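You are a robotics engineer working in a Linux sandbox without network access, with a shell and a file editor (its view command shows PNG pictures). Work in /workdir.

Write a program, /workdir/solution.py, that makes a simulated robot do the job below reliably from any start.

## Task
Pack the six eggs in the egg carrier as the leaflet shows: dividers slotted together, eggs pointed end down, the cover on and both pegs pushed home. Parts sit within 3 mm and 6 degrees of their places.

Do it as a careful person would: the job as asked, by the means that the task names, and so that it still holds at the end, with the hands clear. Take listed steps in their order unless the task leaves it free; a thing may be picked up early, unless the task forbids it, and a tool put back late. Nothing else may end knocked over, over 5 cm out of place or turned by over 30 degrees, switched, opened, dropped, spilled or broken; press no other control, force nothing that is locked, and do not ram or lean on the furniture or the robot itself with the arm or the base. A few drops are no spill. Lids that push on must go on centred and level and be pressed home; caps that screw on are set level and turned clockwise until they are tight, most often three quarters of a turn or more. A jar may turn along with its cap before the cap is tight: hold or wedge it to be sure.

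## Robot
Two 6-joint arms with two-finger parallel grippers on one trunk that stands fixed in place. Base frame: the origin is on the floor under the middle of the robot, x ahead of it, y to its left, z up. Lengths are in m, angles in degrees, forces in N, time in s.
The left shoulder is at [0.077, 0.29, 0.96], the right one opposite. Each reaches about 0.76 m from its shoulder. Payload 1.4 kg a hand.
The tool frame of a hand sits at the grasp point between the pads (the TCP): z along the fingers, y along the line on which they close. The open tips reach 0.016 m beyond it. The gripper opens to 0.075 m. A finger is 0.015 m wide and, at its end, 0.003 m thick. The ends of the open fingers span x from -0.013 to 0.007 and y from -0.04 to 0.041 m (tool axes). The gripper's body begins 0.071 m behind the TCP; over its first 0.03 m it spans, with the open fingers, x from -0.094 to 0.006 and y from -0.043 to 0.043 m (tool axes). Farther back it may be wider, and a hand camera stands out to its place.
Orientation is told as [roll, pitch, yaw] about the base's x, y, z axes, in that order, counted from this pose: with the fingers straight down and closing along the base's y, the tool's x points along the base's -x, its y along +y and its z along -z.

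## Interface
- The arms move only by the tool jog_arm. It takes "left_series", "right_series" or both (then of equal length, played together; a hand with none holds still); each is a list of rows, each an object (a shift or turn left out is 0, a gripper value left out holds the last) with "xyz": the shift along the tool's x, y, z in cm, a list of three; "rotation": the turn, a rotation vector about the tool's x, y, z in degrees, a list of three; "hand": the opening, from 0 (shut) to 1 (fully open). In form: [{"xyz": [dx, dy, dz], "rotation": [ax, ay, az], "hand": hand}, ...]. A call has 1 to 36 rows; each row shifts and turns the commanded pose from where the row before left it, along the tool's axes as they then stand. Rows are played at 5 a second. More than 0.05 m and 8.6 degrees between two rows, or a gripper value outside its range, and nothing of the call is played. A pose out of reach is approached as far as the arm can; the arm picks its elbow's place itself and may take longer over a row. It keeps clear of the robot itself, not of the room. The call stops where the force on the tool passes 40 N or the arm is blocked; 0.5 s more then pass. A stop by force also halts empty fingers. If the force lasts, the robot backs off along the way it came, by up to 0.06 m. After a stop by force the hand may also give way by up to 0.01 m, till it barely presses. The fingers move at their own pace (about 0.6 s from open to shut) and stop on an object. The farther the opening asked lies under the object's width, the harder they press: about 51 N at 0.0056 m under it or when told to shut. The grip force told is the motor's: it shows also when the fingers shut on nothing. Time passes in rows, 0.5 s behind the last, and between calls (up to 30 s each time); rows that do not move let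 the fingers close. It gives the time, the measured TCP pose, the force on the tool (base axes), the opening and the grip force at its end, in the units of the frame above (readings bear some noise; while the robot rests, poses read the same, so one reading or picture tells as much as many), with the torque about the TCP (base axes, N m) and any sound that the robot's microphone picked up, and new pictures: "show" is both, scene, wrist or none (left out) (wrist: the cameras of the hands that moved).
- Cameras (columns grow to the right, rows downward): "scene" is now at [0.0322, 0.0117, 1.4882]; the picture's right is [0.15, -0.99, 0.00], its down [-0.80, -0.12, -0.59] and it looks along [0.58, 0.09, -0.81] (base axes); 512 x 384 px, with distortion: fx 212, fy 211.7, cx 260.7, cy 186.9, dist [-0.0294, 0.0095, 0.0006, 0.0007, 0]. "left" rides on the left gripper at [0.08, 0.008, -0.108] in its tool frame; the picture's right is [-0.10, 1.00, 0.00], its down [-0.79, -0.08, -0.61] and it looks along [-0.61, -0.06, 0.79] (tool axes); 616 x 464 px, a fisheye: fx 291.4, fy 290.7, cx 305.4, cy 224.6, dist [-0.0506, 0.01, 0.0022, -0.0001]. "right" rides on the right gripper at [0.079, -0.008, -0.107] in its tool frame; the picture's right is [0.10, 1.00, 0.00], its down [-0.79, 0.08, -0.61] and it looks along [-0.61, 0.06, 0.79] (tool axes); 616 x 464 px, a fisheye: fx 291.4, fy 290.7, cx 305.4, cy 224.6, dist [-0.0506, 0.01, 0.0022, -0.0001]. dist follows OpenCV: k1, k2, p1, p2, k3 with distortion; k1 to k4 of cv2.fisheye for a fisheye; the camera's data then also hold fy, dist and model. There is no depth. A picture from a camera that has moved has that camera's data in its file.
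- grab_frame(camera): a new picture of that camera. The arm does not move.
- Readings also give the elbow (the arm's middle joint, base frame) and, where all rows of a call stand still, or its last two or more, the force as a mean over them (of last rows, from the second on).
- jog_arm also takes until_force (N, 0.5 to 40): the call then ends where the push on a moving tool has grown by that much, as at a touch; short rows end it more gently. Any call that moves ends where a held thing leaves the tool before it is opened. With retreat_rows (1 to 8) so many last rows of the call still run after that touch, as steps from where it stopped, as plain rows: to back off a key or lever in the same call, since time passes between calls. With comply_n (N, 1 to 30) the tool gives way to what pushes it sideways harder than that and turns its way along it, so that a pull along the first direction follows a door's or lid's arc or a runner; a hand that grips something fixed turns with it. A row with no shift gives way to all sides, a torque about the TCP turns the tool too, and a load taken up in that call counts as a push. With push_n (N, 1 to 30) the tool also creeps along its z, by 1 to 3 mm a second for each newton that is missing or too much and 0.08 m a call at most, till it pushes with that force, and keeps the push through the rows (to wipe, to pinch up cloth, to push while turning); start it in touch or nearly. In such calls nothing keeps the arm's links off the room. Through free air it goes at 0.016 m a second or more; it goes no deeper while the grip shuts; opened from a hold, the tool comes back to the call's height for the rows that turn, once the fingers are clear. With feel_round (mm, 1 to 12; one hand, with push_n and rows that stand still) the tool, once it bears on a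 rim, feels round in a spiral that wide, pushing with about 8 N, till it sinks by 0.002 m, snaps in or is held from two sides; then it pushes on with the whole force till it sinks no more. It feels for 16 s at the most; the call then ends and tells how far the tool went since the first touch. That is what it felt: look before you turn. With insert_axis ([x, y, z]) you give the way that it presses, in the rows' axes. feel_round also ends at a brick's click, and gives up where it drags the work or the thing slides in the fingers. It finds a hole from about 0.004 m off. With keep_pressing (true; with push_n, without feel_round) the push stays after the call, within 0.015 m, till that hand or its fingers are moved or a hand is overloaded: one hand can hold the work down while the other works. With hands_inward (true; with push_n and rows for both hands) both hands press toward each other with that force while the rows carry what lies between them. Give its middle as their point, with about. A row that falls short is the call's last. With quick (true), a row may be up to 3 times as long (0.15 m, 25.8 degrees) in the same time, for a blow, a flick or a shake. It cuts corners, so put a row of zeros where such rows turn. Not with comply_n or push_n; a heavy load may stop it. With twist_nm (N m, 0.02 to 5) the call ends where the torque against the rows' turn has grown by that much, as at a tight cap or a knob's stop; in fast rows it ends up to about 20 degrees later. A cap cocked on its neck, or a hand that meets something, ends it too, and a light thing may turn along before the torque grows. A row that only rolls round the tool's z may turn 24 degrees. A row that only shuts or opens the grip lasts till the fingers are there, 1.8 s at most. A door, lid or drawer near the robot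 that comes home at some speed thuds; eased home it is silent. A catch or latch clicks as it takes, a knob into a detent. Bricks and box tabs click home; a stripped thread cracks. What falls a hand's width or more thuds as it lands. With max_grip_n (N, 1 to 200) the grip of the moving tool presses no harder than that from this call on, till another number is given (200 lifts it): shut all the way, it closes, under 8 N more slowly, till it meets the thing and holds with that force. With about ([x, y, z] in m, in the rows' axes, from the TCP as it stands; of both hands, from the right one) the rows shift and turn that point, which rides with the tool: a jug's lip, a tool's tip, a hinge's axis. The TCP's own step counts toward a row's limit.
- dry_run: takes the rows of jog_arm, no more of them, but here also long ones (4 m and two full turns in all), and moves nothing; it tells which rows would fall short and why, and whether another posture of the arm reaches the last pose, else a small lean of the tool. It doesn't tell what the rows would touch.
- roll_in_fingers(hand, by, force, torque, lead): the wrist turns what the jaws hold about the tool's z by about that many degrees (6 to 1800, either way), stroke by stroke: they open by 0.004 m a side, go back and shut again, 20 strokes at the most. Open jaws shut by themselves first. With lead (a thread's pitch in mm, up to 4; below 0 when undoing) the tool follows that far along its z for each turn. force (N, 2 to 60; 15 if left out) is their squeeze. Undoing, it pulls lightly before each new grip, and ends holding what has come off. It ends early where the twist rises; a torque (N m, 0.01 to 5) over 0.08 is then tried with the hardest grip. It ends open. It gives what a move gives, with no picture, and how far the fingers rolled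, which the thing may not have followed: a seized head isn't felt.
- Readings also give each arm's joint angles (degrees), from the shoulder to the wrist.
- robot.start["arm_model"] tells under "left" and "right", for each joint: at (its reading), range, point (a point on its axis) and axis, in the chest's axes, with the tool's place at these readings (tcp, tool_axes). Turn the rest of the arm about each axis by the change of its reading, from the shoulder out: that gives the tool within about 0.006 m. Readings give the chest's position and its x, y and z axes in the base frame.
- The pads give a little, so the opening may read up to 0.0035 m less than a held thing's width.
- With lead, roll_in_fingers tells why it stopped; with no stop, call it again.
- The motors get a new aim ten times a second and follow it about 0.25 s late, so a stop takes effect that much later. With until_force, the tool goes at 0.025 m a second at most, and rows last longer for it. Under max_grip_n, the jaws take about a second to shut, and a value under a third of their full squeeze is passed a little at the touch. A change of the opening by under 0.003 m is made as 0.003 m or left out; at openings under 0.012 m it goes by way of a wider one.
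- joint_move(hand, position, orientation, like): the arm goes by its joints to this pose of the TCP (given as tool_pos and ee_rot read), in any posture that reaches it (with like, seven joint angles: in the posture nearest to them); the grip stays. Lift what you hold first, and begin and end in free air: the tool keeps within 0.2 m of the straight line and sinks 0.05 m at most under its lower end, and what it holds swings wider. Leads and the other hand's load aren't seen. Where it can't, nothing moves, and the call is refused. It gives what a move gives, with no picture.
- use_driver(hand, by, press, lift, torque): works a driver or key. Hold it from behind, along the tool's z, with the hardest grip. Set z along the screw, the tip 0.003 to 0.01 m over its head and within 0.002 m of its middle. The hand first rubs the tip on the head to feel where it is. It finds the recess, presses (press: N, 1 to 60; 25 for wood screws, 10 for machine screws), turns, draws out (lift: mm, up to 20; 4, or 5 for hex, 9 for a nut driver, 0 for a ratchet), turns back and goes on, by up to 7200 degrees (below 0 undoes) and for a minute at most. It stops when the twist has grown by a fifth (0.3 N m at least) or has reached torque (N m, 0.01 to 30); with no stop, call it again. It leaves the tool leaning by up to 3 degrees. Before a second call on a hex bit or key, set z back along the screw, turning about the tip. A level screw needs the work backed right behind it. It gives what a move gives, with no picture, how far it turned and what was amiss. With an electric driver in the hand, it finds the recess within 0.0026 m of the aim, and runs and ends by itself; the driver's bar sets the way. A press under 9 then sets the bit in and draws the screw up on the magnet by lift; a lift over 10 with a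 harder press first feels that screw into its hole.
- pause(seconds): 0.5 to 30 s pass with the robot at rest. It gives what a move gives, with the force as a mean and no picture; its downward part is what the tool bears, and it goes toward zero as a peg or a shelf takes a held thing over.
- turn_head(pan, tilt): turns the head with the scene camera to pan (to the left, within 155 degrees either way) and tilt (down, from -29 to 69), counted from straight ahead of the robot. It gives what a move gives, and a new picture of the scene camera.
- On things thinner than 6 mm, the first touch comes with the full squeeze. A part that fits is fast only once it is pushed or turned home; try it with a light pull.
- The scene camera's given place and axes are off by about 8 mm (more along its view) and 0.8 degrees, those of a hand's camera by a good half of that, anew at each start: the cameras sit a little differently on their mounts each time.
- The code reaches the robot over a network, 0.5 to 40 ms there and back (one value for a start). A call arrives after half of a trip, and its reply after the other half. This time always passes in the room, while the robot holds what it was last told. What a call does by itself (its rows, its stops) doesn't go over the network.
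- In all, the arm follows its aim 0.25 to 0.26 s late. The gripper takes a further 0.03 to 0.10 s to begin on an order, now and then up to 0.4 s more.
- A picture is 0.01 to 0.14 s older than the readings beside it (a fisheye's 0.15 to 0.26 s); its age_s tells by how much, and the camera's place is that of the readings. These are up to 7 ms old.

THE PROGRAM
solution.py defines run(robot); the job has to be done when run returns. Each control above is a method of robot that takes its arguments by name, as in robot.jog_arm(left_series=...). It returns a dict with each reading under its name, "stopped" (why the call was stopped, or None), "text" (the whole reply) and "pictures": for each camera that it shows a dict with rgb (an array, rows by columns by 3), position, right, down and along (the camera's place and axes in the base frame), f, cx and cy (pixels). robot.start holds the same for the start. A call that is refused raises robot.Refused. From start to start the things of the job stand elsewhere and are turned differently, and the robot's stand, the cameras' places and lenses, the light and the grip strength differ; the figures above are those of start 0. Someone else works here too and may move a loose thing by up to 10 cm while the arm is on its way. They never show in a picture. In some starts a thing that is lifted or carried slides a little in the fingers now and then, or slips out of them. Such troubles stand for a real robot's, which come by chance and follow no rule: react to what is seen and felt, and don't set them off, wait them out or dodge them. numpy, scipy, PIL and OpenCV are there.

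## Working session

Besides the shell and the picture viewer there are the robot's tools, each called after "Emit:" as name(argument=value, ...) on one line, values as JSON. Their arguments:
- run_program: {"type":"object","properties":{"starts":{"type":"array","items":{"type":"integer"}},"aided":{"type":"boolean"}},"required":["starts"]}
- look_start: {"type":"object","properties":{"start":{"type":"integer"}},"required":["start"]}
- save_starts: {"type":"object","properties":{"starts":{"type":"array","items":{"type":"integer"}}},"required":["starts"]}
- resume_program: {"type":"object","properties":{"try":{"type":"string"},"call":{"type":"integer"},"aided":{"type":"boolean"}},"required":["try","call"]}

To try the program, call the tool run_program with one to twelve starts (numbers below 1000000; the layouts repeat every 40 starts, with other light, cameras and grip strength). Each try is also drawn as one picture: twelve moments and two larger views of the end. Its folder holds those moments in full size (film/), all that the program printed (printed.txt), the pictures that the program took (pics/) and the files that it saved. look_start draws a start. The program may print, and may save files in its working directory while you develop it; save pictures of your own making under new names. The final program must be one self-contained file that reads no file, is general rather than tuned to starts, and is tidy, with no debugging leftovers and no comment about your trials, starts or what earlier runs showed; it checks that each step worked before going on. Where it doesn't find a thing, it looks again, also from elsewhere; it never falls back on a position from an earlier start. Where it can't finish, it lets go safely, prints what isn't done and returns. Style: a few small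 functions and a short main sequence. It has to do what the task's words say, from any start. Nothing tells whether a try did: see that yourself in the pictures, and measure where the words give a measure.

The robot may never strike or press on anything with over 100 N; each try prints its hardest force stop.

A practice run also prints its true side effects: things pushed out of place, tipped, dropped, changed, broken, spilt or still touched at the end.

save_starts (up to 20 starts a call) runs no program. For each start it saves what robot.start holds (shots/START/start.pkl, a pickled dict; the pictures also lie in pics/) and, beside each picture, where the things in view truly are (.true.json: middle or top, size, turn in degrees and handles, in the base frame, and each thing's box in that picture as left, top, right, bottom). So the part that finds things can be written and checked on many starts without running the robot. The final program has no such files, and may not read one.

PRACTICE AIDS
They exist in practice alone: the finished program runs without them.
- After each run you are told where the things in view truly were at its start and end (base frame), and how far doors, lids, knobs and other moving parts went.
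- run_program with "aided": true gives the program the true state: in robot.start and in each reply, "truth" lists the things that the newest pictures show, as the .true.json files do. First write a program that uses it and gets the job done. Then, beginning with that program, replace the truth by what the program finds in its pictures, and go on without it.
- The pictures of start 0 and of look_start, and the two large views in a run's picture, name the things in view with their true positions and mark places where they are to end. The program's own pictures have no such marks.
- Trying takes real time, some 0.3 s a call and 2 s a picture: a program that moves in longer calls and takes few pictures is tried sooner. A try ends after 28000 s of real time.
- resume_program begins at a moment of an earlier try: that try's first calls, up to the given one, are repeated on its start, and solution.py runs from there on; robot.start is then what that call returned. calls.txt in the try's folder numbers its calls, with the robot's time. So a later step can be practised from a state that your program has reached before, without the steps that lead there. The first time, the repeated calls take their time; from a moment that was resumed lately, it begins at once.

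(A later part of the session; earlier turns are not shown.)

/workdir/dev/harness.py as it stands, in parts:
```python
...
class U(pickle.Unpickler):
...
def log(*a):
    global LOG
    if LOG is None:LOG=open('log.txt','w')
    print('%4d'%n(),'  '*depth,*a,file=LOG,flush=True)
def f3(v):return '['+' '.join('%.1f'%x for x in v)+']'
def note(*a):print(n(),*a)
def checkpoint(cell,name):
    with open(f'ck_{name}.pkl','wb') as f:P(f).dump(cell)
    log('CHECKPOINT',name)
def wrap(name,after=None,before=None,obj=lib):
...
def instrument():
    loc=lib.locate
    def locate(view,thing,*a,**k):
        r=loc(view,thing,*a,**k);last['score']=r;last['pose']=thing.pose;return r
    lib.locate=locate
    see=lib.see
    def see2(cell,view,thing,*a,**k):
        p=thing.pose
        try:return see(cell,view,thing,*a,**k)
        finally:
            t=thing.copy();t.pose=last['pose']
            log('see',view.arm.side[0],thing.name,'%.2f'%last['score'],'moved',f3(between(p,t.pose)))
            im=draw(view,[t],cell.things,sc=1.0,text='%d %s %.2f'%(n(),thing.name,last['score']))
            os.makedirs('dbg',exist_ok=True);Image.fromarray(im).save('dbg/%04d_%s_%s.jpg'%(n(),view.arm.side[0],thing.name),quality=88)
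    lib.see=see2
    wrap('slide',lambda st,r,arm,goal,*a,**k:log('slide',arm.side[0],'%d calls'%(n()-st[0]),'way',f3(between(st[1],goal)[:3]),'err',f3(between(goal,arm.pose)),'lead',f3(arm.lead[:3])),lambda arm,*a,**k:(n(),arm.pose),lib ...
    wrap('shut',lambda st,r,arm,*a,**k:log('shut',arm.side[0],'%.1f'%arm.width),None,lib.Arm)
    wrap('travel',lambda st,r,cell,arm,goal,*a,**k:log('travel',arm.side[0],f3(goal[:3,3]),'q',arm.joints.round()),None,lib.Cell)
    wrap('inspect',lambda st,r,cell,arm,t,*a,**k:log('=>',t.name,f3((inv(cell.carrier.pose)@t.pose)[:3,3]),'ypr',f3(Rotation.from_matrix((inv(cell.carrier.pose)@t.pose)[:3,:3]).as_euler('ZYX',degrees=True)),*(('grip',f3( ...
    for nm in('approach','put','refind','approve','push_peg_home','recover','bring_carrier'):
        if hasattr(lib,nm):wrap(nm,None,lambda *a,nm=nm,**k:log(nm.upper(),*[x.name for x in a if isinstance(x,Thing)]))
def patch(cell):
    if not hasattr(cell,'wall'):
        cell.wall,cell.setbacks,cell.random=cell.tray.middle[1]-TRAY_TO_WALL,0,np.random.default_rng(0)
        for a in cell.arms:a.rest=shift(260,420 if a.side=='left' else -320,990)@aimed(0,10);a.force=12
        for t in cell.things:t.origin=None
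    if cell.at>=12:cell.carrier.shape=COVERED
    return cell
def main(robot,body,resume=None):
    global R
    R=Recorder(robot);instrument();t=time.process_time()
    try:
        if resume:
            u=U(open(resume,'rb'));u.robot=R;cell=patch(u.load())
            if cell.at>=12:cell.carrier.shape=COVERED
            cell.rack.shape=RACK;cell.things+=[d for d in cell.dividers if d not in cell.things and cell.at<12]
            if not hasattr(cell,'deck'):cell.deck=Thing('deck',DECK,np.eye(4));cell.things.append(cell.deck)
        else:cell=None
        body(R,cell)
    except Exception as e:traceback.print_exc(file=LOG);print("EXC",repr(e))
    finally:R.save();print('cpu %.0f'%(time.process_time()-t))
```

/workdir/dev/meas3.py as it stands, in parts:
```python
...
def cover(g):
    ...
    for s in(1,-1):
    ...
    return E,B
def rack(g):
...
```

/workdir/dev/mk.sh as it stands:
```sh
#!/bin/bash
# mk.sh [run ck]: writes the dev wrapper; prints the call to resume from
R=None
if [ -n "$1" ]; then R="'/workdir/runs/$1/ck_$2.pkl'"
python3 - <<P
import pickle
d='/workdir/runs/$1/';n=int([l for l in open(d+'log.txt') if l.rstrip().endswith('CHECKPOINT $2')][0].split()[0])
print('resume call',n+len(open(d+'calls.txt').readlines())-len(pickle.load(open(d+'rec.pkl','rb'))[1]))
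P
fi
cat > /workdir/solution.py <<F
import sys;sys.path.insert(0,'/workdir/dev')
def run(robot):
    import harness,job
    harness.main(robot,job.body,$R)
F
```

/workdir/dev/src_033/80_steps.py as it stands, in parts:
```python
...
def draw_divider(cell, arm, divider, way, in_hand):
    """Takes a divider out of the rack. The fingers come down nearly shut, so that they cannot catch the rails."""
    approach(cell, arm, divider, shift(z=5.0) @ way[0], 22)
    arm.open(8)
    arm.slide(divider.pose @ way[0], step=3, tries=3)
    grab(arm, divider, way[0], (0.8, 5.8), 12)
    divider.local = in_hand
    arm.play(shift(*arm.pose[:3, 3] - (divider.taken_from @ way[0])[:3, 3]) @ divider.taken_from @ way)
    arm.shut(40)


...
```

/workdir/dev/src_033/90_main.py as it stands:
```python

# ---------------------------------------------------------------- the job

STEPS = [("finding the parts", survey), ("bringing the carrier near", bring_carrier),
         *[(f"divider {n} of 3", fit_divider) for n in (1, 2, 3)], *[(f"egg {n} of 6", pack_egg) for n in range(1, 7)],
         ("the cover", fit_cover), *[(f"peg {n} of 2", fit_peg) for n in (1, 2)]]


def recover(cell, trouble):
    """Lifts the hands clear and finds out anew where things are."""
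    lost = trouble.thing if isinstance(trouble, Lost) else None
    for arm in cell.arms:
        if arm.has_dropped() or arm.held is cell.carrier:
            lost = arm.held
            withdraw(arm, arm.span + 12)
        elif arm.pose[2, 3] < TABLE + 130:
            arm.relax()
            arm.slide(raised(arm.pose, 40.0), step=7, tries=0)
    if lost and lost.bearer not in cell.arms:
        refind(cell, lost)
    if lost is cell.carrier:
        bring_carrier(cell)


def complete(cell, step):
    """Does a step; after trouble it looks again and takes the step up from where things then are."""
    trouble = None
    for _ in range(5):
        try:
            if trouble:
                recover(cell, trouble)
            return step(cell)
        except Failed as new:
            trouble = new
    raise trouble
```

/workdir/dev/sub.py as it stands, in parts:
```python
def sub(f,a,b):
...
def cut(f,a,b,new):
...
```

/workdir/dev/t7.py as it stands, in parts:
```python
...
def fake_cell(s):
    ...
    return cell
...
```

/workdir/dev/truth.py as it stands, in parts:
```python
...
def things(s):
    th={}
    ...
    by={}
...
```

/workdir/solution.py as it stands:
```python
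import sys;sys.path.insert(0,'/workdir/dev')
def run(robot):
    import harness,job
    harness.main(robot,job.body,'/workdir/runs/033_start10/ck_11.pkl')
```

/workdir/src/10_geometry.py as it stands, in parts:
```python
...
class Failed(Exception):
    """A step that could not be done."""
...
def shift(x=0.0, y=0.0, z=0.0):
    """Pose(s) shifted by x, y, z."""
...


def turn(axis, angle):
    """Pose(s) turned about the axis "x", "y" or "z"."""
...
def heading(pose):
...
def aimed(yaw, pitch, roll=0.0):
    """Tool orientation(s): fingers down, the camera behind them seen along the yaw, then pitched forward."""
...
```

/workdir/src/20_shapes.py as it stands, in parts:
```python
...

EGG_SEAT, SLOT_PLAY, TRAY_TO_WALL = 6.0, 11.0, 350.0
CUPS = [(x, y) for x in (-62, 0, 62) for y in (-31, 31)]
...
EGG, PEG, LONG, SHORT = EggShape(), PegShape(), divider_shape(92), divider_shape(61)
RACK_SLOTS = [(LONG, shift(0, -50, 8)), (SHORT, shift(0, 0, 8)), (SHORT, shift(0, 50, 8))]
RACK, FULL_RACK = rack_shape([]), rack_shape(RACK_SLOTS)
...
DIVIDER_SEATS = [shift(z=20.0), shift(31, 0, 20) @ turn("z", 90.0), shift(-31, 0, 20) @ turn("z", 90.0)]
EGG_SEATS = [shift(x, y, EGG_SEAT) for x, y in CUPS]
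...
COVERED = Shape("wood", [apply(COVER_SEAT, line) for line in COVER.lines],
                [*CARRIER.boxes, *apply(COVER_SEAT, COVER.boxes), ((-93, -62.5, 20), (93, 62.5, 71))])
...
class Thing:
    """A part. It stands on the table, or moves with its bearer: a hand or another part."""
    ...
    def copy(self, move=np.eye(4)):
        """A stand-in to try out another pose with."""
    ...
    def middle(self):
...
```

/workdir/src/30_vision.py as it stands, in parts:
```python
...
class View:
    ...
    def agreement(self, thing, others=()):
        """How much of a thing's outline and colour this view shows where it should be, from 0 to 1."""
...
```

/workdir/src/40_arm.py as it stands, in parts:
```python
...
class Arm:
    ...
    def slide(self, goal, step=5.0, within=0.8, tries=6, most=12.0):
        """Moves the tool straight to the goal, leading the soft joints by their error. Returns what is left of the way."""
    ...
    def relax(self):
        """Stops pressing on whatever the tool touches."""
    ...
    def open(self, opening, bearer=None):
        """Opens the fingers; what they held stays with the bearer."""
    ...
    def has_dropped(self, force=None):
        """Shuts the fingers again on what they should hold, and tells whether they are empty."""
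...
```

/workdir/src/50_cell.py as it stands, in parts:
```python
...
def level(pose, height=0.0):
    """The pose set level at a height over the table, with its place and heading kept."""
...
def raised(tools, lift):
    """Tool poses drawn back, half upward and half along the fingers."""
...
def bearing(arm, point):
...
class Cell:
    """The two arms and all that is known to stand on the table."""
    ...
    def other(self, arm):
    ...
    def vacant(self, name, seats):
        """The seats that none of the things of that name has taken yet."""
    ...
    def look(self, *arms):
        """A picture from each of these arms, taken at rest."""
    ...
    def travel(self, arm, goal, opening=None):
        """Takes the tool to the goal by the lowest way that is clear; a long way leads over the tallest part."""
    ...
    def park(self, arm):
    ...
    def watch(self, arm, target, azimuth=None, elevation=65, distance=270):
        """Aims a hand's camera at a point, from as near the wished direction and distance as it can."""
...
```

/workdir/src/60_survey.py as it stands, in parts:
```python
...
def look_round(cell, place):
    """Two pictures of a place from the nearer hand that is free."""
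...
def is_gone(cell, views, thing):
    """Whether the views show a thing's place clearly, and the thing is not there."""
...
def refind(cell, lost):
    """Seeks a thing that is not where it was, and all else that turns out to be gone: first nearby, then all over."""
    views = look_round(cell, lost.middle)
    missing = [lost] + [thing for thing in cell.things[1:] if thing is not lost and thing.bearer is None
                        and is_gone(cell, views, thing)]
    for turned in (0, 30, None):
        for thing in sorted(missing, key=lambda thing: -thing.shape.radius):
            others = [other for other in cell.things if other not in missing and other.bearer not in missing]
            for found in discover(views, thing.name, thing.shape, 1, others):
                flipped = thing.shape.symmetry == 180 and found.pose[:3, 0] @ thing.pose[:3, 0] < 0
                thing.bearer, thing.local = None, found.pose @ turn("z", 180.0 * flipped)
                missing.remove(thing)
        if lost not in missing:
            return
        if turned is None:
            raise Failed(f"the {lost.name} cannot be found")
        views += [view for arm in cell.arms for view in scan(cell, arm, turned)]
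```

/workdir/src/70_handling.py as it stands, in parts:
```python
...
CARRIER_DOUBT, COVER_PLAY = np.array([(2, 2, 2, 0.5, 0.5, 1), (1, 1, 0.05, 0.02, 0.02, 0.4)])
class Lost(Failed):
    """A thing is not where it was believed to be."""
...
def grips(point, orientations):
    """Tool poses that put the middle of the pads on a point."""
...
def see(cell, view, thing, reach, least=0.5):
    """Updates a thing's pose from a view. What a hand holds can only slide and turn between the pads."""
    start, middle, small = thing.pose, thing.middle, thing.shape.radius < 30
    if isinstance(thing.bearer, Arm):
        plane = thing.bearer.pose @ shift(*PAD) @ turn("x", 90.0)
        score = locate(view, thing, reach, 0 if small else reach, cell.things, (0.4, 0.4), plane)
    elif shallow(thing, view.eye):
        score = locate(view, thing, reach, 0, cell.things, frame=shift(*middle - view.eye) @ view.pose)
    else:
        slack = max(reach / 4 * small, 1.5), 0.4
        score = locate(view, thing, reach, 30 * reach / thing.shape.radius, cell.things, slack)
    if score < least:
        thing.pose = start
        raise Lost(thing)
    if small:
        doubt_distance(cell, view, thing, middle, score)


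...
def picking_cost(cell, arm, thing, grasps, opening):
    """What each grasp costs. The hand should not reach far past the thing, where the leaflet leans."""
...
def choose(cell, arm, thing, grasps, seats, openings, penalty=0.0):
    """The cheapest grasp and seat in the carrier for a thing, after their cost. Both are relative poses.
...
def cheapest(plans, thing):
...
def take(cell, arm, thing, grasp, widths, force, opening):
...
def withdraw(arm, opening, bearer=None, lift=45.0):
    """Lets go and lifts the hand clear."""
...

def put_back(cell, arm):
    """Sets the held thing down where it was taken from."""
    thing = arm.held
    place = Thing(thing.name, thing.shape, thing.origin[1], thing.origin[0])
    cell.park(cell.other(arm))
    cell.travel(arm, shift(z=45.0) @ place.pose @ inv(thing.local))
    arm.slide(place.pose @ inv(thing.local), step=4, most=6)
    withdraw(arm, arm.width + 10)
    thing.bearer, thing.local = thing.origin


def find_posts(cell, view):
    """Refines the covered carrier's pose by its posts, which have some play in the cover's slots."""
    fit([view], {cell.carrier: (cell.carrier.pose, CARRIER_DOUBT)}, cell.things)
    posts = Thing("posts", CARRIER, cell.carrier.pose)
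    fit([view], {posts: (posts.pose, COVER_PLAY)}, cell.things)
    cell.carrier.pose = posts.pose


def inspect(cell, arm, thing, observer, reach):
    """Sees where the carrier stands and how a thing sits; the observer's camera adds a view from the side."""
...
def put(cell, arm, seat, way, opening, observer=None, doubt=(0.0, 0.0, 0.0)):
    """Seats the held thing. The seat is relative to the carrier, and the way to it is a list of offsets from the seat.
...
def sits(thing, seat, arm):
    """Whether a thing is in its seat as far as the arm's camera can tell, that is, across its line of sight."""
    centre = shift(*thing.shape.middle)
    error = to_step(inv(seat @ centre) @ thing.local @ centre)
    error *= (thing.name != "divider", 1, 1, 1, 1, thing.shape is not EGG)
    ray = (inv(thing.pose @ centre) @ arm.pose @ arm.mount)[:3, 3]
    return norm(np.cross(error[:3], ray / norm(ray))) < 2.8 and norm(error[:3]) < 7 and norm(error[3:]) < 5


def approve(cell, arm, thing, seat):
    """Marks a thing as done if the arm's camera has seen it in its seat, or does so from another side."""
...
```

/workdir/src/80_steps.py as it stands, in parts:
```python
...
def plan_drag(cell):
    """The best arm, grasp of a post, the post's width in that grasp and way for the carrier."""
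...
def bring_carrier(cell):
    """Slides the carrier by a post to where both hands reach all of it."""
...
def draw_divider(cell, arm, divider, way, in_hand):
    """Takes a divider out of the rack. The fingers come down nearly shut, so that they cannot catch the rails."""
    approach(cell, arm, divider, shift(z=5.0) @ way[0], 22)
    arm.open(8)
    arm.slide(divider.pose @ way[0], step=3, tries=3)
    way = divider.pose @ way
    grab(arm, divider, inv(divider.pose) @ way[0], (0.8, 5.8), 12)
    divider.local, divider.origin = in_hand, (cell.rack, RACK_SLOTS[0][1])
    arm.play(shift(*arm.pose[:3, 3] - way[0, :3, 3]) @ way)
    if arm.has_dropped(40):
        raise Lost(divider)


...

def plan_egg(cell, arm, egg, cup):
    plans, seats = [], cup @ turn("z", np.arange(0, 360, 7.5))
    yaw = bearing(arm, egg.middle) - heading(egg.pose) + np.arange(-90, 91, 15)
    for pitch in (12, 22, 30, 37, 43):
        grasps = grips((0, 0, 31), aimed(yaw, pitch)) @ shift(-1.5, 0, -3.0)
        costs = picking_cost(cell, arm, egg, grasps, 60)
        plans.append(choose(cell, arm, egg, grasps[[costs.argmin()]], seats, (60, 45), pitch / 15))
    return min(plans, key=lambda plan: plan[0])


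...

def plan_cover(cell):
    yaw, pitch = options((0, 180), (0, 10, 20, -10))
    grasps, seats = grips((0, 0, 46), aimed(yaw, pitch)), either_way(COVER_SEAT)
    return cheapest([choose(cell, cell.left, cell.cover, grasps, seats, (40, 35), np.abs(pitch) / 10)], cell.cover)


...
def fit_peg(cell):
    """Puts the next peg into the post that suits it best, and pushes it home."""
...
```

View /workdir/pics/m.png

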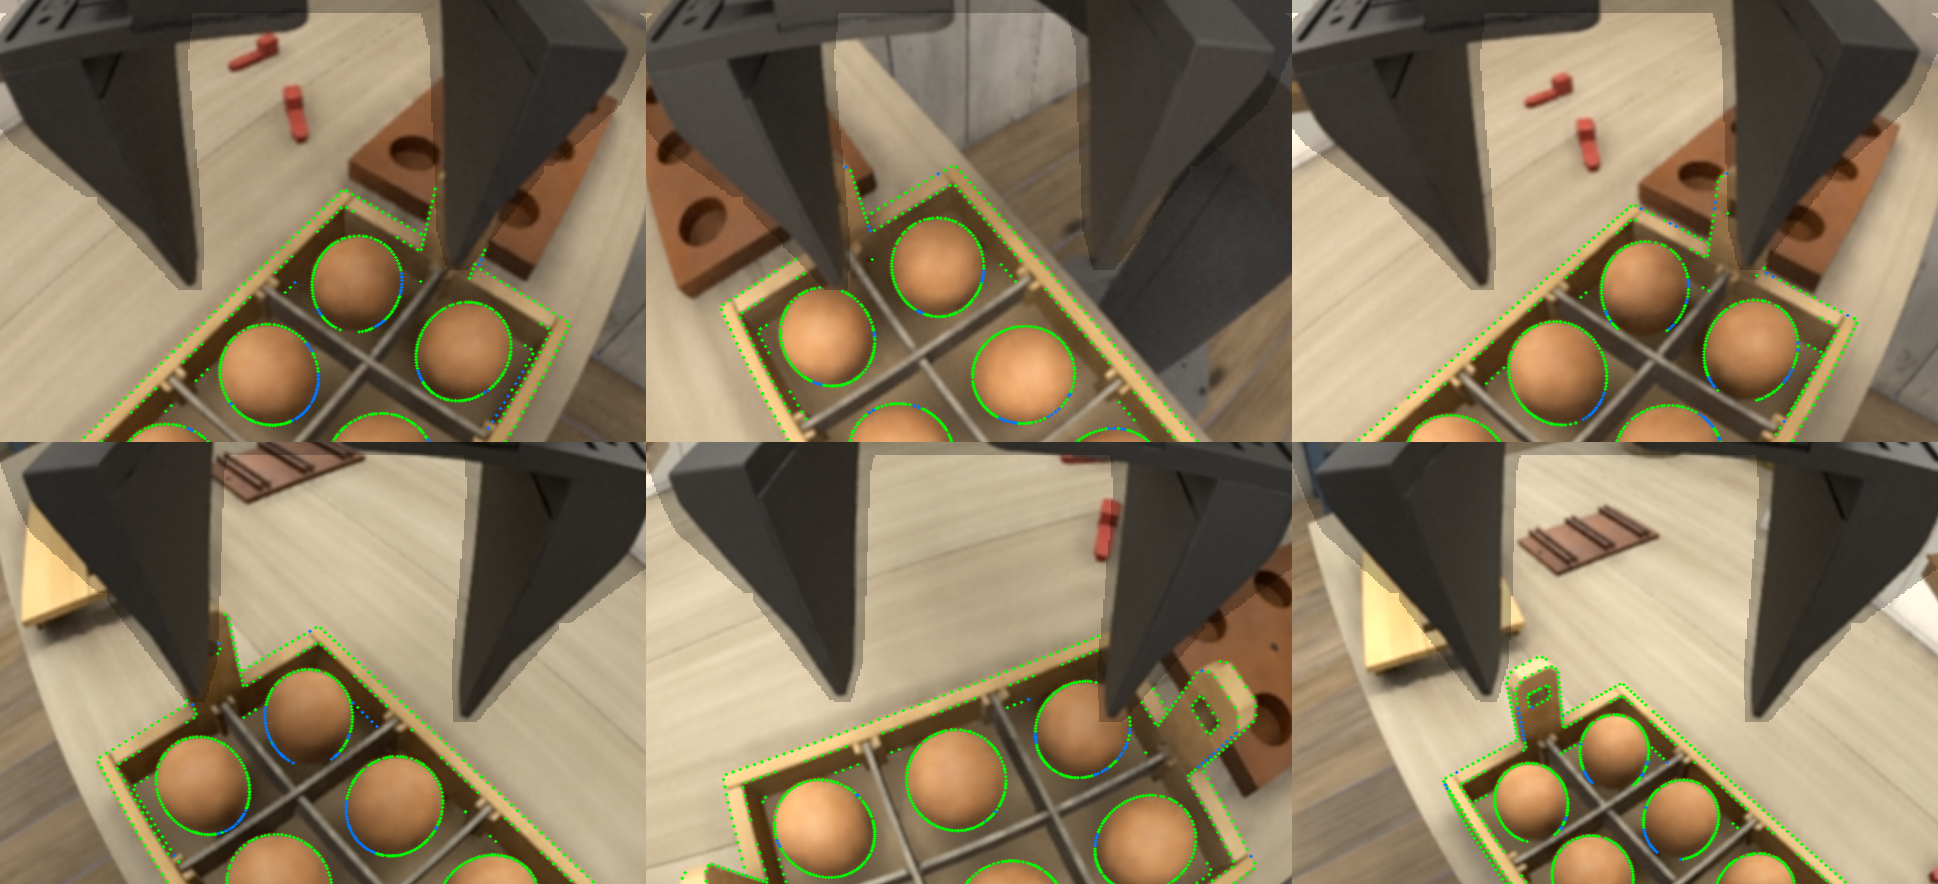

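```bash
cd /workdir; python3 - <<'E'
import sys;sys.path.insert(0,'/workdir/dev')
from sub import *
f='src/70_handling.py'
sub(f,'''        score = locate(view, thing, reach, 0 if small else reach, cell.things, (0.4, 0.4), plane)
''','''        score = locate(view, thing, reach, 0 if small else 1.5 * reach, cell.things, (0.4, 0.4), plane)
        if thing.shape is PEG and score < 0.7:
            twin = thing.copy()
            turned = locate(view, twin, reach, 25, cell.things, (0.4, 0.4), plane)
            score, thing.pose = (turned, twin.pose) if turned > score + 0.1 else (score, thing.pose)
''')
cut(f,'def put_back(','def find_posts(','''def put_back(cell, arm):
    """Sets the held thing down where it was taken from; a divider goes into the rack's nearest slot."""
    thing = arm.held
    bearer, place = (cell.rack, RACK_SLOTS[0][1]) if thing.name == "divider" else thing.origin
    goal = Thing(thing.name, thing.shape, place, bearer).pose @ inv(thing.local)
    cell.park(cell.other(arm))
    cell.travel(arm, shift(z=45.0) @ goal)
    arm.slide(goal, step=4, most=6)
    withdraw(arm, arm.width + 9)
    thing.bearer, thing.local = bearer, place


''')
sub(f,'''    return norm(np.cross(error[:3], ray / norm(ray))) < 2.8 and norm(error[:3]) < 7 and norm(error[3:]) < 5
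''','''    error /= 2 if thing.shape is EGG else 1
    return norm(np.cross(error[:3], ray / norm(ray))) < 2.8 and norm(error[:3]) < 7 and norm(error[3:]) < 5
''')
f='src/80_steps.py'
sub(f,'divider.local, divider.origin = in_hand, (cell.rack, RACK_SLOTS[0][1])','divider.local = in_hand')
cut(f,'def plan_egg(','def plan_cover(','''def egg_opening(cell, egg):
    return 51 if egg.bearer is cell.carrier else 60


def plan_egg(cell, arm, egg, cup):
    plans, seats, opening = [], cup @ turn("z", np.arange(0, 360, 7.5)), egg_opening(cell, egg)
    yaw = bearing(arm, egg.middle) - heading(egg.pose) + np.arange(-90, 91, 7.5)
    for pitch in (12, 22, 30, 37, 43):
        grasps = grips((0, 0, 31), aimed(yaw, pitch)) @ shift(-1.5, 0, -3.0)
        costs = picking_cost(cell, arm, egg, grasps, opening)
        plans.append(choose(cell, arm, egg, grasps[[costs.argmin()]], seats, (opening, 49), pitch / 15))
    return min(plans, key=lambda plan: plan[0])


def pack_egg(cell):
    """Stands an egg in the farthest empty cup as it stood before, pointed end down."""
    cup = max(cell.vacant("egg", EGG_SEATS), key=lambda cup: norm((cell.carrier.pose @ cup)[:3, 3] - cell.right.root))
    loose = [egg for egg in cell.loose("egg") if egg.bearer] or cell.loose("egg")
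    eggs = {arm: min(loose, key=lambda egg: norm(egg.middle - arm.root) + norm(egg.middle - cell.carrier.middle))
            for arm in [arm for arm in cell.arms if arm.held] or cell.arms}
    arm, grasp, seat = cheapest([plan_egg(cell, arm, egg, cup) for arm, egg in eggs.items()], loose[0])
    egg, way = eggs[arm], shift(z=np.array([42, 12, 0.0]))
    if not arm.held:
        take(cell, arm, egg, grasp, (38, 46), 12, egg_opening(cell, egg))
        arm.slide(shift(z=20.0) @ arm.pose, step=7, tries=0)
    put(cell, arm, seat, way, 51)
    approve(cell, arm, egg, seat)


def leaning_eggs(cell):
    """The eggs that lean in their cups, each with its pose there, as both cameras see them from straight above."""
    carrier, views, leaning = cell.carrier, [], []
    for arm, turned in ((cell.right, 60), (cell.left, -60)):
        cell.park(cell.other(arm))
        cell.watch(arm, carrier.middle, bearing(arm, carrier.middle) + turned, 90, 210)
        view, before = *cell.look(arm), carrier.pose
        see(cell, view, carrier, 16)
        fit([view], {carrier: (carrier.pose, CARRIER_DOUBT)}, cell.things)
        for earlier in views:
            earlier.pose = carrier.pose @ inv(before) @ earlier.pose
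        views.append(view)
    for egg in cell.all("egg"):
        twin = egg.copy()
        for _ in range(2):
            fit(views, {twin: (egg.pose @ shift(z=EGG_PIVOT), np.array([0.1, 0.1, 0.1, 8, 8, 0.01]))}, cell.things)
        if max(view.agreement(twin, cell.things) for view in views) < 0.35:
            egg.seated = False
            raise Lost(egg)
        if (inv(carrier.pose) @ twin.pose)[2, 2] < np.cos(np.radians(4.2)):
            leaning.append((egg, inv(carrier.pose) @ twin.pose))
    return leaning


def straighten_eggs(cell):
    """Takes up each egg that leans, and stands it upright."""
    while cell.loose("egg"):
        pack_egg(cell)
    for _ in range(4):
        leaning = leaning_eggs(cell)
        if not leaning:
            return
        for egg, pose in leaning:
            egg.seated, egg.local = False, pose
            pack_egg(cell)


''')
sub('src/20_shapes.py','EGG_SEAT, SLOT_PLAY, TRAY_TO_WALL = 6.0, 11.0, 350.0','''EGG_SEAT = 6.0          # the height of an egg's tip in a cup
EGG_PIVOT = 21.8        # the point over its tip that an egg turns about when it leans in a cup
SLOT_PLAY = 11.0        # how far a divider can lean in the rack
TRAY_TO_WALL = 350.0    # the side wall stands that far to the right of the tray''')
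open('src/80_steps.py','a').write('''

def check_pegs(cell):
    """Looks at both pegs once more, and pushes home one that has crept out."""
    while cell.loose("peg"):
        fit_peg(cell)
    for peg in cell.all("peg"):
        arm, seat = min(cell.arms, key=lambda arm: norm(peg.middle - arm.root)), peg.local
        cell.park(cell.other(arm))
        cell.watch(arm, cell.carrier.middle + (peg.middle - cell.carrier.middle) / 2, None, 80, 230)
        peg.seated = False
        inspect(cell, arm, peg, None, 12)
        if sits(peg, seat, arm):
            peg.seated, peg.local = True, seat
        else:
            fit_peg(cell)
''')
open('src/90_main.py','w').write('''

# ---------------------------------------------------------------- the job

STEPS = [("finding the parts", survey), ("bringing the carrier near", bring_carrier),
         *[(f"divider {n} of 3", fit_divider) for n in (1, 2, 3)], *[(f"egg {n} of 6", pack_egg) for n in range(1, 7)],
         ("standing the eggs upright", straighten_eggs), ("the cover", fit_cover),
         *[(f"peg {n} of 2", fit_peg) for n in (1, 2)], ("checking the pegs", check_pegs)]


def clear_hands(cell):
    """Lifts the hands off whatever they touch. Returns the thing that one of them has lost or let go, if any."""
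    lost = None
    for arm in cell.arms:
        if arm.has_dropped() or (arm.held and arm.held is cell.carrier):
            lost = arm.held
            withdraw(arm, arm.span + 12)
            fall(lost)
        elif arm.pose[2, 3] < TABLE + 130:
            arm.relax()
            arm.slide(raised(arm.pose, 40.0), step=7, tries=0)
    return lost


def fall(thing):
    """Supposes that a thing has fallen straight down, or back into its place if that is near."""
    place = Thing(thing.name, thing.shape, thing.origin[1], thing.origin[0])
    near = norm((place.middle - thing.middle)[:2]) < 25
    thing.bearer, thing.local = thing.origin if near else (None, level(thing.pose))


def recover(cell, trouble):
    """Finds out anew where things are. A thing that has been held through several setbacks is set down."""
    lost = clear_hands(cell) or (trouble.thing if isinstance(trouble, Lost) else None)
    for arm in cell.arms:
        if arm.held and cell.setbacks % 3 == 0:
            put_back(cell, arm)
    if lost and lost.bearer not in cell.arms:
        refind(cell, lost)
    if lost and lost is cell.carrier:
        bring_carrier(cell)


def complete(cell, step):
    """Does a step; after trouble it looks again and takes the step up from where things then are."""
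    trouble = None
    for cell.setbacks in range(8):
        try:
            if trouble:
                recover(cell, trouble)
            return step(cell)
        except (Failed, cell.robot.Refused) as new:
            trouble = new
    raise Failed(trouble)


def finish(cell):
    """Sets down whatever is still held and takes the hands away."""
    clear_hands(cell)
    for arm in sorted(cell.arms, key=lambda arm: arm.held is None):
        if arm.held:
            put_back(cell, arm)
        cell.park(arm)


def run(robot):
    cell, left = Cell(robot), list(STEPS)
    try:
        while left:
            complete(cell, left[0][1])
            left.pop(0)
    except Failed as trouble:
        print(f"Not done: {', '.join(name for name, _ in left)} ({trouble}).")
    try:
        complete(cell, finish)
    except Failed as trouble:
        print(f"The hands are not clear ({trouble}).")
''')
sub('src/60_survey.py','''    views = look_round(cell, lost.middle)
''','''    views = look_round(cell, lost.middle)
    if lost.bearer and not is_gone(cell, views, lost):
        return
''')
sub('dev/harness.py',"if cell.at>=12:cell.carrier.shape=COVERED\n    return cell","if cell.cover.seated:cell.carrier.shape=COVERED\n    return cell")
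sub('dev/harness.py',"            if cell.at>=12:cell.carrier.shape=COVERED\n","")
sub('dev/harness.py',"and cell.at<12]","and not cell.cover.seated]")
sub('dev/harness.py',"'recover','bring_carrier'):","'recover','bring_carrier','put_back'):")
sub('dev/harness.py',"    for nm in('approach'","""    wrap('leaning_eggs',lambda st,r,cell:(log('LEANING',[round(np.degrees(np.arccos(p[2,2])),1) for e,p in r]),r and note('leaning',[round(float(np.degrees(np.arccos(p[2,2]))),1) for e,p in r])))
    for nm in('approach'""")
E
cat > dev/job.py <<'E'
import lib,harness as H
from lib import *
UPTO=16
def body(robot,cell):
    if cell is None:cell=Cell(robot);cell.at=0
    try:
      while cell.at<min(len(STEPS),UPTO):
        name,step=STEPS[cell.at];H.log('#####',name);H.STEP[0]=name;lib.complete(cell,step);cell.at+=1
        if cell.at==1:H.log(*[t.name[:3]+H.f3(t.pose[:3,3]) for t in cell.things])
        H.checkpoint(cell,str(cell.at))
    except Failed as e:print('NOT DONE',name,e)
    H.log('##### finish');H.STEP[0]='finish';lib.complete(cell,finish)
E
cat > dev/p1.py <<'E'
"""p1.py layouts: plans of the whole job, without the robot"""
from t7 import *
def pit(tool):return np.degrees(np.arccos(-tool[2,2]))
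for s in map(int,sys.argv[1:]):
    cell=fake_cell(s);C=cell.carrier;cell.wall=cell.tray.middle[1]-350;cell.rack.shape=RACK;r=[];t0=time.time()
    C.pose=plan_drag(cell)[3][-1]
    for (shape,_),seat in zip(RACK_SLOTS,DIVIDER_SEATS):cell.things.append(Thing('divider',shape,seat,C))
    for n in range(6):
        cup=max(cell.vacant("egg",EGG_SEATS),key=lambda cup:norm((C.pose@cup)[:3,3]-cell.right.root));loose=cell.loose('egg')
        eggs={arm:min(loose,key=lambda egg:norm(egg.middle-arm.root)+norm(egg.middle-C.middle)) for arm in cell.arms}
        c,arm,g,seat=min((plan_egg(cell,a,e,cup) for a,e in eggs.items()),key=lambda p:p[0]);e=eggs[arm]
        r.append('%s%.0f p%.0f g%.1f'%(arm.side[0],c,pit(g),cell.gap(arm,(C.pose@seat@g)[None],51,[e,cell.other(arm)])[0]));e.bearer,e.local,e.seated=C,seat,True
    rg=[]
    for e in cell.all('egg'):
        e.seated=False;rg.append('%.0f'%min(plan_egg(cell,a,e,e.local)[0] for a in cell.arms));e.seated=True
    print(s,*r,'| again',*rg,'%.0fs'%(time.time()-t0),sep='  ',flush=True)
E
(python3 dev/p1.py $(seq 0 2 38) > pics/p0.txt & python3 dev/p1.py $(seq 1 2 39) > pics/p1.txt; wait); sort -n pics/p0.txt pics/p1.txt
```

```text
0  l15 p22 g1.7  r10 p22 g1.6  r10 p22 g2.1  r16 p12 g1.6  r10 p22 g1.6  r11 p22 g1.3  | again  26  20  18  24  23  19  16s
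1  l16 p22 g1.3  l10 p22 g1.8  r11 p22 g1.7  r12 p22 g1.2  r14 p22 g2.0  r12 p22 g1.7  | again  24  22  21  20  20  18  14s
2  l16 p22 g1.4  l10 p22 g1.7  l10 p22 g1.7  r11 p22 g1.4  l12 p22 g1.5  r11 p12 g1.3  | again  25  18  18  20  19  20  16s
3  r11 p22 g1.6  r9 p22 g1.8  r9 p22 g1.9  r14 p22 g1.9  r10 p22 g1.6  r10 p22 g1.8  | again  21  18  17  21  17  18  16s
4  l16 p22 g1.4  r11 p22 g1.6  r11 p22 g1.6  r11 p22 g1.4  r16 p22 g1.4  r11 p22 g1.5  | again  22  17  19  20  19  20  15s
5  r31 p22 g0.8  r10 p22 g2.0  r10 p22 g1.5  r14 p22 g1.8  r11 p22 g1.3  r11 p22 g1.5  | again  24  17  18  24  17  17  16s
6  l15 p22 g1.7  r10 p22 g1.6  r10 p22 g2.1  r16 p12 g1.6  r10 p22 g1.6  r11 p22 g1.3  | again  26  20  18  24  23  19  16s
7  l16 p22 g1.3  r11 p22 g1.4  r11 p22 g1.4  r9 p22 g1.8  r16 p12 g1.7  r10 p22 g2.0  | again  23  17  17  17  18  19  17s
8  r12 p22 g1.7  r9 p22 g1.8  r9 p22 g1.8  r10 p22 g1.8  r15 p22 g1.5  r11 p12 g1.5  | again  21  20  17  20  23  18  17s
9  r11 p22 g2.0  r11 p22 g1.4  r11 p12 g1.6  r14 p22 g1.6  r9 p22 g1.8  r11 p22 g1.3  | again  23  20  19  20  23  19  17s
10  r11 p22 g2.0  r11 p22 g1.4  r11 p12 g1.6  r14 p22 g1.6  r9 p22 g1.8  r11 p22 g1.3  | again  23  20  19  20  23  19  16s
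11  l16 p22 g1.4  r11 p22 g1.6  r12 p22 g1.4  r11 p22 g1.4  r15 p22 g1.5  r14 p22 g1.3  | again  22  20  19  19  17  20  15s
12  l14 p22 g2.0  l10 p22 g2.0  l11 p22 g1.6  r9 p22 g1.9  r15 p22 g1.5  r12 p12 g1.6  | again  24  17  19  20  22  18  16s
13  l16 p22 g1.4  r11 p22 g1.6  r11 p22 g1.6  r11 p22 g1.4  r16 p22 g1.4  r11 p22 g1.5  | again  22  17  19  20  19  20  15s
14  l16 p22 g1.3  l10 p22 g1.6  l10 p22 g1.9  r9 p22 g1.9  l13 p22 g1.5  r11 p22 g2.0  | again  25  18  18  19  20  20  17s
15  r11 p22 g1.6  r9 p22 g1.8  r9 p22 g1.9  r14 p22 g1.9  r10 p22 g1.6  r10 p22 g1.9  | again  21  18  17  21  18  17  16s
16  l14 p22 g1.9  l10 p22 g1.9  l10 p22 g1.8  l10 p22 g1.8  l14 p22 g1.3  r12 p12 g1.5  | again  24  17  19  21  18  19  16s
17  r11 p22 g1.6  r9 p22 g1.8  r9 p22 g1.9  r14 p22 g1.9  r10 p22 g1.6  r10 p22 g1.8  | again  21  18  17  21  17  18  18s
18  l15 p22 g1.4  l10 p22 g1.6  l10 p22 g1.7  r11 p22 g1.4  l12 p22 g1.5  r12 p12 g1.2  | again  22  23  18  22  17  18  17s
19  l14 p22 g2.0  l10 p22 g1.6  l10 p22 g1.6  l12 p22 g1.2  l11 p22 g2.0  l11 p22 g1.7  | again  23  17  19  21  18  19  16s
20  r31 p22 g0.8  r10 p22 g2.0  r10 p22 g1.5  r15 p22 g1.4  r9 p22 g1.8  r11 p12 g1.6  | again  24  17  18  17  24  17  17s
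21  r31 p22 g0.8  r10 p22 g2.0  r10 p22 g2.1  r16 p22 g1.2  r9 p22 g1.9  r49 p30 g0.2  | again  24  17  18  17  17  24  17s
22  l16 p22 g1.3  l9 p22 g1.8  l10 p22 g1.9  r9 p22 g1.9  l13 p22 g1.5  r11 p22 g2.0  | again  25  18  18  19  20  20  17s
23  r11 p22 g2.0  r11 p22 g1.4  r11 p12 g1.6  r14 p22 g2.0  r11 p12 g1.7  r11 p12 g1.5  | again  23  20  19  23  19  20  18s
24  l15 p22 g1.7  r10 p22 g1.6  r10 p22 g2.1  r16 p12 g1.6  r10 p22 g1.6  r11 p22 g1.3  | again  26  20  18  24  23  19  17s
25  r11 p22 g1.4  r10 p22 g1.4  r9 p22 g1.8  r15 p22 g1.4  r10 p22 g1.6  r11 p22 g1.5  | again  21  21  18  17  17  18  17s
26  l16 p22 g1.4  l11 p22 g1.4  l10 p22 g1.7  r11 p22 g1.4  l12 p22 g1.5  r11 p12 g1.3  | again  25  18  18  20  19  20  17s
27  r12 p12 g1.7  l11 p22 g1.9  r10 p22 g1.9  r15 p22 g1.4  r10 p12 g1.6  r10 p22 g1.7  | again  21  18  17  21  17  18  18s
28  r11 p22 g2.0  r11 p22 g1.4  r11 p12 g1.6  r14 p22 g2.0  r11 p12 g1.7  r9 p22 g1.8  | again  23  20  19  23  19  20  17s
29  l16 p22 g1.4  r11 p22 g1.6  r11 p22 g1.6  r11 p22 g1.4  r15 p22 g1.5  r12 p22 g1.4  | again  22  17  19  19  20  20  16s
30  l16 p22 g1.3  r11 p22 g1.4  r11 p22 g1.4  r9 p22 g1.8  r15 p22 g1.6  r10 p22 g2.0  | again  23  18  17  17  19  17  17s
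31  l15 p22 g1.4  l11 p22 g1.4  l10 p22 g1.7  r12 p22 g1.2  r14 p22 g1.6  r11 p22 g1.9  | again  22  23  18  17  18  22  17s
32  r12 p12 g1.7  l11 p22 g1.9  r10 p22 g1.9  r15 p22 g1.4  r10 p12 g1.6  r10 p22 g1.7  | again  21  18  17  21  17  18  17s
33  l16 p22 g1.4  r11 p22 g1.4  l10 p22 g1.6  r11 p22 g1.2  r14 p22 g2.0  r11 p22 g1.4  | again  25  18  18  19  20  20  17s
34  r11 p22 g1.9  r9 p22 g1.9  r11 p12 g1.6  r14 p22 g1.9  r10 p22 g1.5  r10 p22 g1.8  | again  23  20  19  23  19  20  17s
35  r12 p22 g1.7  r9 p22 g1.8  r9 p22 g1.8  r11 p22 g1.3  r15 p22 g1.3  r10 p22 g1.5  | again  21  20  17  23  18  20  18s
36  r31 p22 g0.8  r10 p22 g2.0  r10 p22 g1.5  r15 p22 g1.4  r9 p22 g1.8  r11 p12 g1.6  | again  24  17  18  17  24  17  17s
37  l16 p22 g1.4  r11 p22 g1.6  r11 p22 g1.6  r11 p22 g1.4  r16 p22 g1.4  r11 p22 g1.5  | again  22  17  19  20  19  20  16s
38  l14 p22 g1.9  l9 p22 g2.0  l10 p22 g1.8  l10 p22 g1.8  l14 p22 g1.3  r12 p12 g1.5  | again  24  17  19  21  18  19  15s
39  l16 p22 g1.4  l11 p22 g1.4  l10 p22 g1.7  r12 p22 g1.2  r14 p22 g1.6  r11 p22 g1.4  | again  25  18  18  19  20  20  16s
```

```bash
cd /workdir && dev/mk.sh && cat solution.py && wc -l src/*.py && cat dev/job.py dev/harness.py && ls
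```

```text
import sys;sys.path.insert(0,'/workdir/dev')
def run(robot):
    import harness,job
    harness.main(robot,job.body,None)
  122 src/10_geometry.py
  222 src/20_shapes.py
  310 src/30_vision.py
  118 src/40_arm.py
  141 src/50_cell.py
  155 src/60_survey.py
  255 src/70_handling.py
  274 src/80_steps.py
   77 src/90_main.py
 1674 total
import lib,harness as H
from lib import *
UPTO=16
def body(robot,cell):
    if cell is None:cell=Cell(robot);cell.at=0
    try:
      while cell.at<min(len(STEPS),UPTO):
        name,step=STEPS[cell.at];H.log('#####',name);H.STEP[0]=name;lib.complete(cell,step);cell.at+=1
        if cell.at==1:H.log(*[t.name[:3]+H.f3(t.pose[:3,3]) for t in cell.things])
        H.checkpoint(cell,str(cell.at))
    except Failed as e:print('NOT DONE',name,e)
    H.log('##### finish');H.STEP[0]='finish';lib.complete(cell,finish)
"""Dev harness: runs the real code with logging, overlays and checkpoints."""
import lib,os,pickle,time,traceback,sys
from lib import *
from rec import Recorder
SH={k:getattr(lib,k) for k in('CARRIER','COVER','PEG','TRAY','EGG','LONG','SHORT','DECK','RACK','COVERED')}
class P(pickle.Pickler):
    def persistent_id(s,o):
        if isinstance(o,Recorder):return 'robot'
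        for k,v in SH.items():
            if o is v:return k
class U(pickle.Unpickler):
    robot=None
    def persistent_load(s,k):return s.robot if k=='robot' else SH[k]
R=None;depth=0;IM=[]
def n():return len(R.log)
LOG=None
def log(*a):
    global LOG
    if LOG is None:LOG=open('log.txt','w')
    print('%4d'%n(),'  '*depth,*a,file=LOG,flush=True)
def f3(v):return '['+' '.join('%.1f'%x for x in v)+']'
def note(*a):print(n(),*a)
def checkpoint(cell,name):
    with open(f'ck_{name}.pkl','wb') as f:P(f).dump(cell)
    log('CHECKPOINT',name)
def wrap(name,after=None,before=None,obj=lib):
    fn=getattr(obj,name)
    def w(*a,**k):
        global depth
        st=before(*a,**k) if before else None
        depth+=1
        try:r=fn(*a,**k)
        except Failed as e:
            depth-=1
            if not hasattr(e,'told'):e.told=1;log('FAILED in',name,':',e);note(STEP[0],'/',name,':',e)
            raise
        depth-=1
        if after:after(st,r,*a,**k)
        return r
    setattr(obj,name,w)
last={};STEP=['']
def instrument():
    loc=lib.locate
    def locate(view,thing,*a,**k):
        r=loc(view,thing,*a,**k);last['score']=r;last['pose']=thing.pose;return r
    lib.locate=locate
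    see=lib.see
    def see2(cell,view,thing,*a,**k):
        p=thing.pose
        try:return see(cell,view,thing,*a,**k)
        finally:
            t=thing.copy();t.pose=last['pose']
            log('see',view.arm.side[0],thing.name,'%.2f'%last['score'],'moved',f3(between(p,t.pose)))
            im=draw(view,[t],cell.things,sc=1.0,text='%d %s %.2f'%(n(),thing.name,last['score']))
            os.makedirs('dbg',exist_ok=True);Image.fromarray(im).save('dbg/%04d_%s_%s.jpg'%(n(),view.arm.side[0],thing.name),quality=88)
    lib.see=see2
    wrap('slide',lambda st,r,arm,goal,*a,**k:log('slide',arm.side[0],'%d calls'%(n()-st[0]),'way',f3(between(st[1],goal)[:3]),'err',f3(between(goal,arm.pose)),'lead',f3(arm.lead[:3])),lambda arm,*a,**k:(n(),arm.pose),lib.Arm)
    wrap('shut',lambda st,r,arm,*a,**k:log('shut',arm.side[0],'%.1f'%arm.width),None,lib.Arm)
    wrap('travel',lambda st,r,cell,arm,goal,*a,**k:log('travel',arm.side[0],f3(goal[:3,3]),'q',arm.joints.round()),None,lib.Cell)
    wrap('inspect',lambda st,r,cell,arm,t,*a,**k:log('=>',t.name,f3((inv(cell.carrier.pose)@t.pose)[:3,3]),'ypr',f3(Rotation.from_matrix((inv(cell.carrier.pose)@t.pose)[:3,:3]).as_euler('ZYX',degrees=True)),*(('grip',f3(t.local[:3,3])) if arm.held else ()),'F',f3(R.log[-3 if R.log[-2][0]=='grab_frame' else -2][2][arm.side+'_force'])))
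    wrap('leaning_eggs',lambda st,r,cell:(log('LEANING',[round(np.degrees(np.arccos(p[2,2])),1) for e,p in r]),r and note('leaning',[round(float(np.degrees(np.arccos(p[2,2]))),1) for e,p in r])))
    for nm in('approach','put','refind','approve','push_peg_home','recover','bring_carrier','put_back'):
        if hasattr(lib,nm):wrap(nm,None,lambda *a,nm=nm,**k:log(nm.upper(),*[x.name for x in a if isinstance(x,Thing)]))
def patch(cell):
    if not hasattr(cell,'wall'):
        cell.wall,cell.setbacks,cell.random=cell.tray.middle[1]-TRAY_TO_WALL,0,np.random.default_rng(0)
        for a in cell.arms:a.rest=shift(260,420 if a.side=='left' else -320,990)@aimed(0,10);a.force=12
        for t in cell.things:t.origin=None
    if cell.cover.seated:cell.carrier.shape=COVERED
    return cell
def main(robot,body,resume=None):
    global R
    R=Recorder(robot);instrument();t=time.process_time()
    try:
        if resume:
            u=U(open(resume,'rb'));u.robot=R;cell=patch(u.load())
            cell.rack.shape=RACK;cell.things+=[d for d in cell.dividers if d not in cell.things and not cell.cover.seated]
            if not hasattr(cell,'deck'):cell.deck=Thing('deck',DECK,np.eye(4));cell.things.append(cell.deck)
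        else:cell=None
        body(R,cell)
    except Exception as e:traceback.print_exc(file=LOG);print("EXC",repr(e))
    finally:R.save();print('cpu %.0f'%(time.process_time()-t))
dev
pics
runs
shots
solution.py
src
start0
tab.py
```

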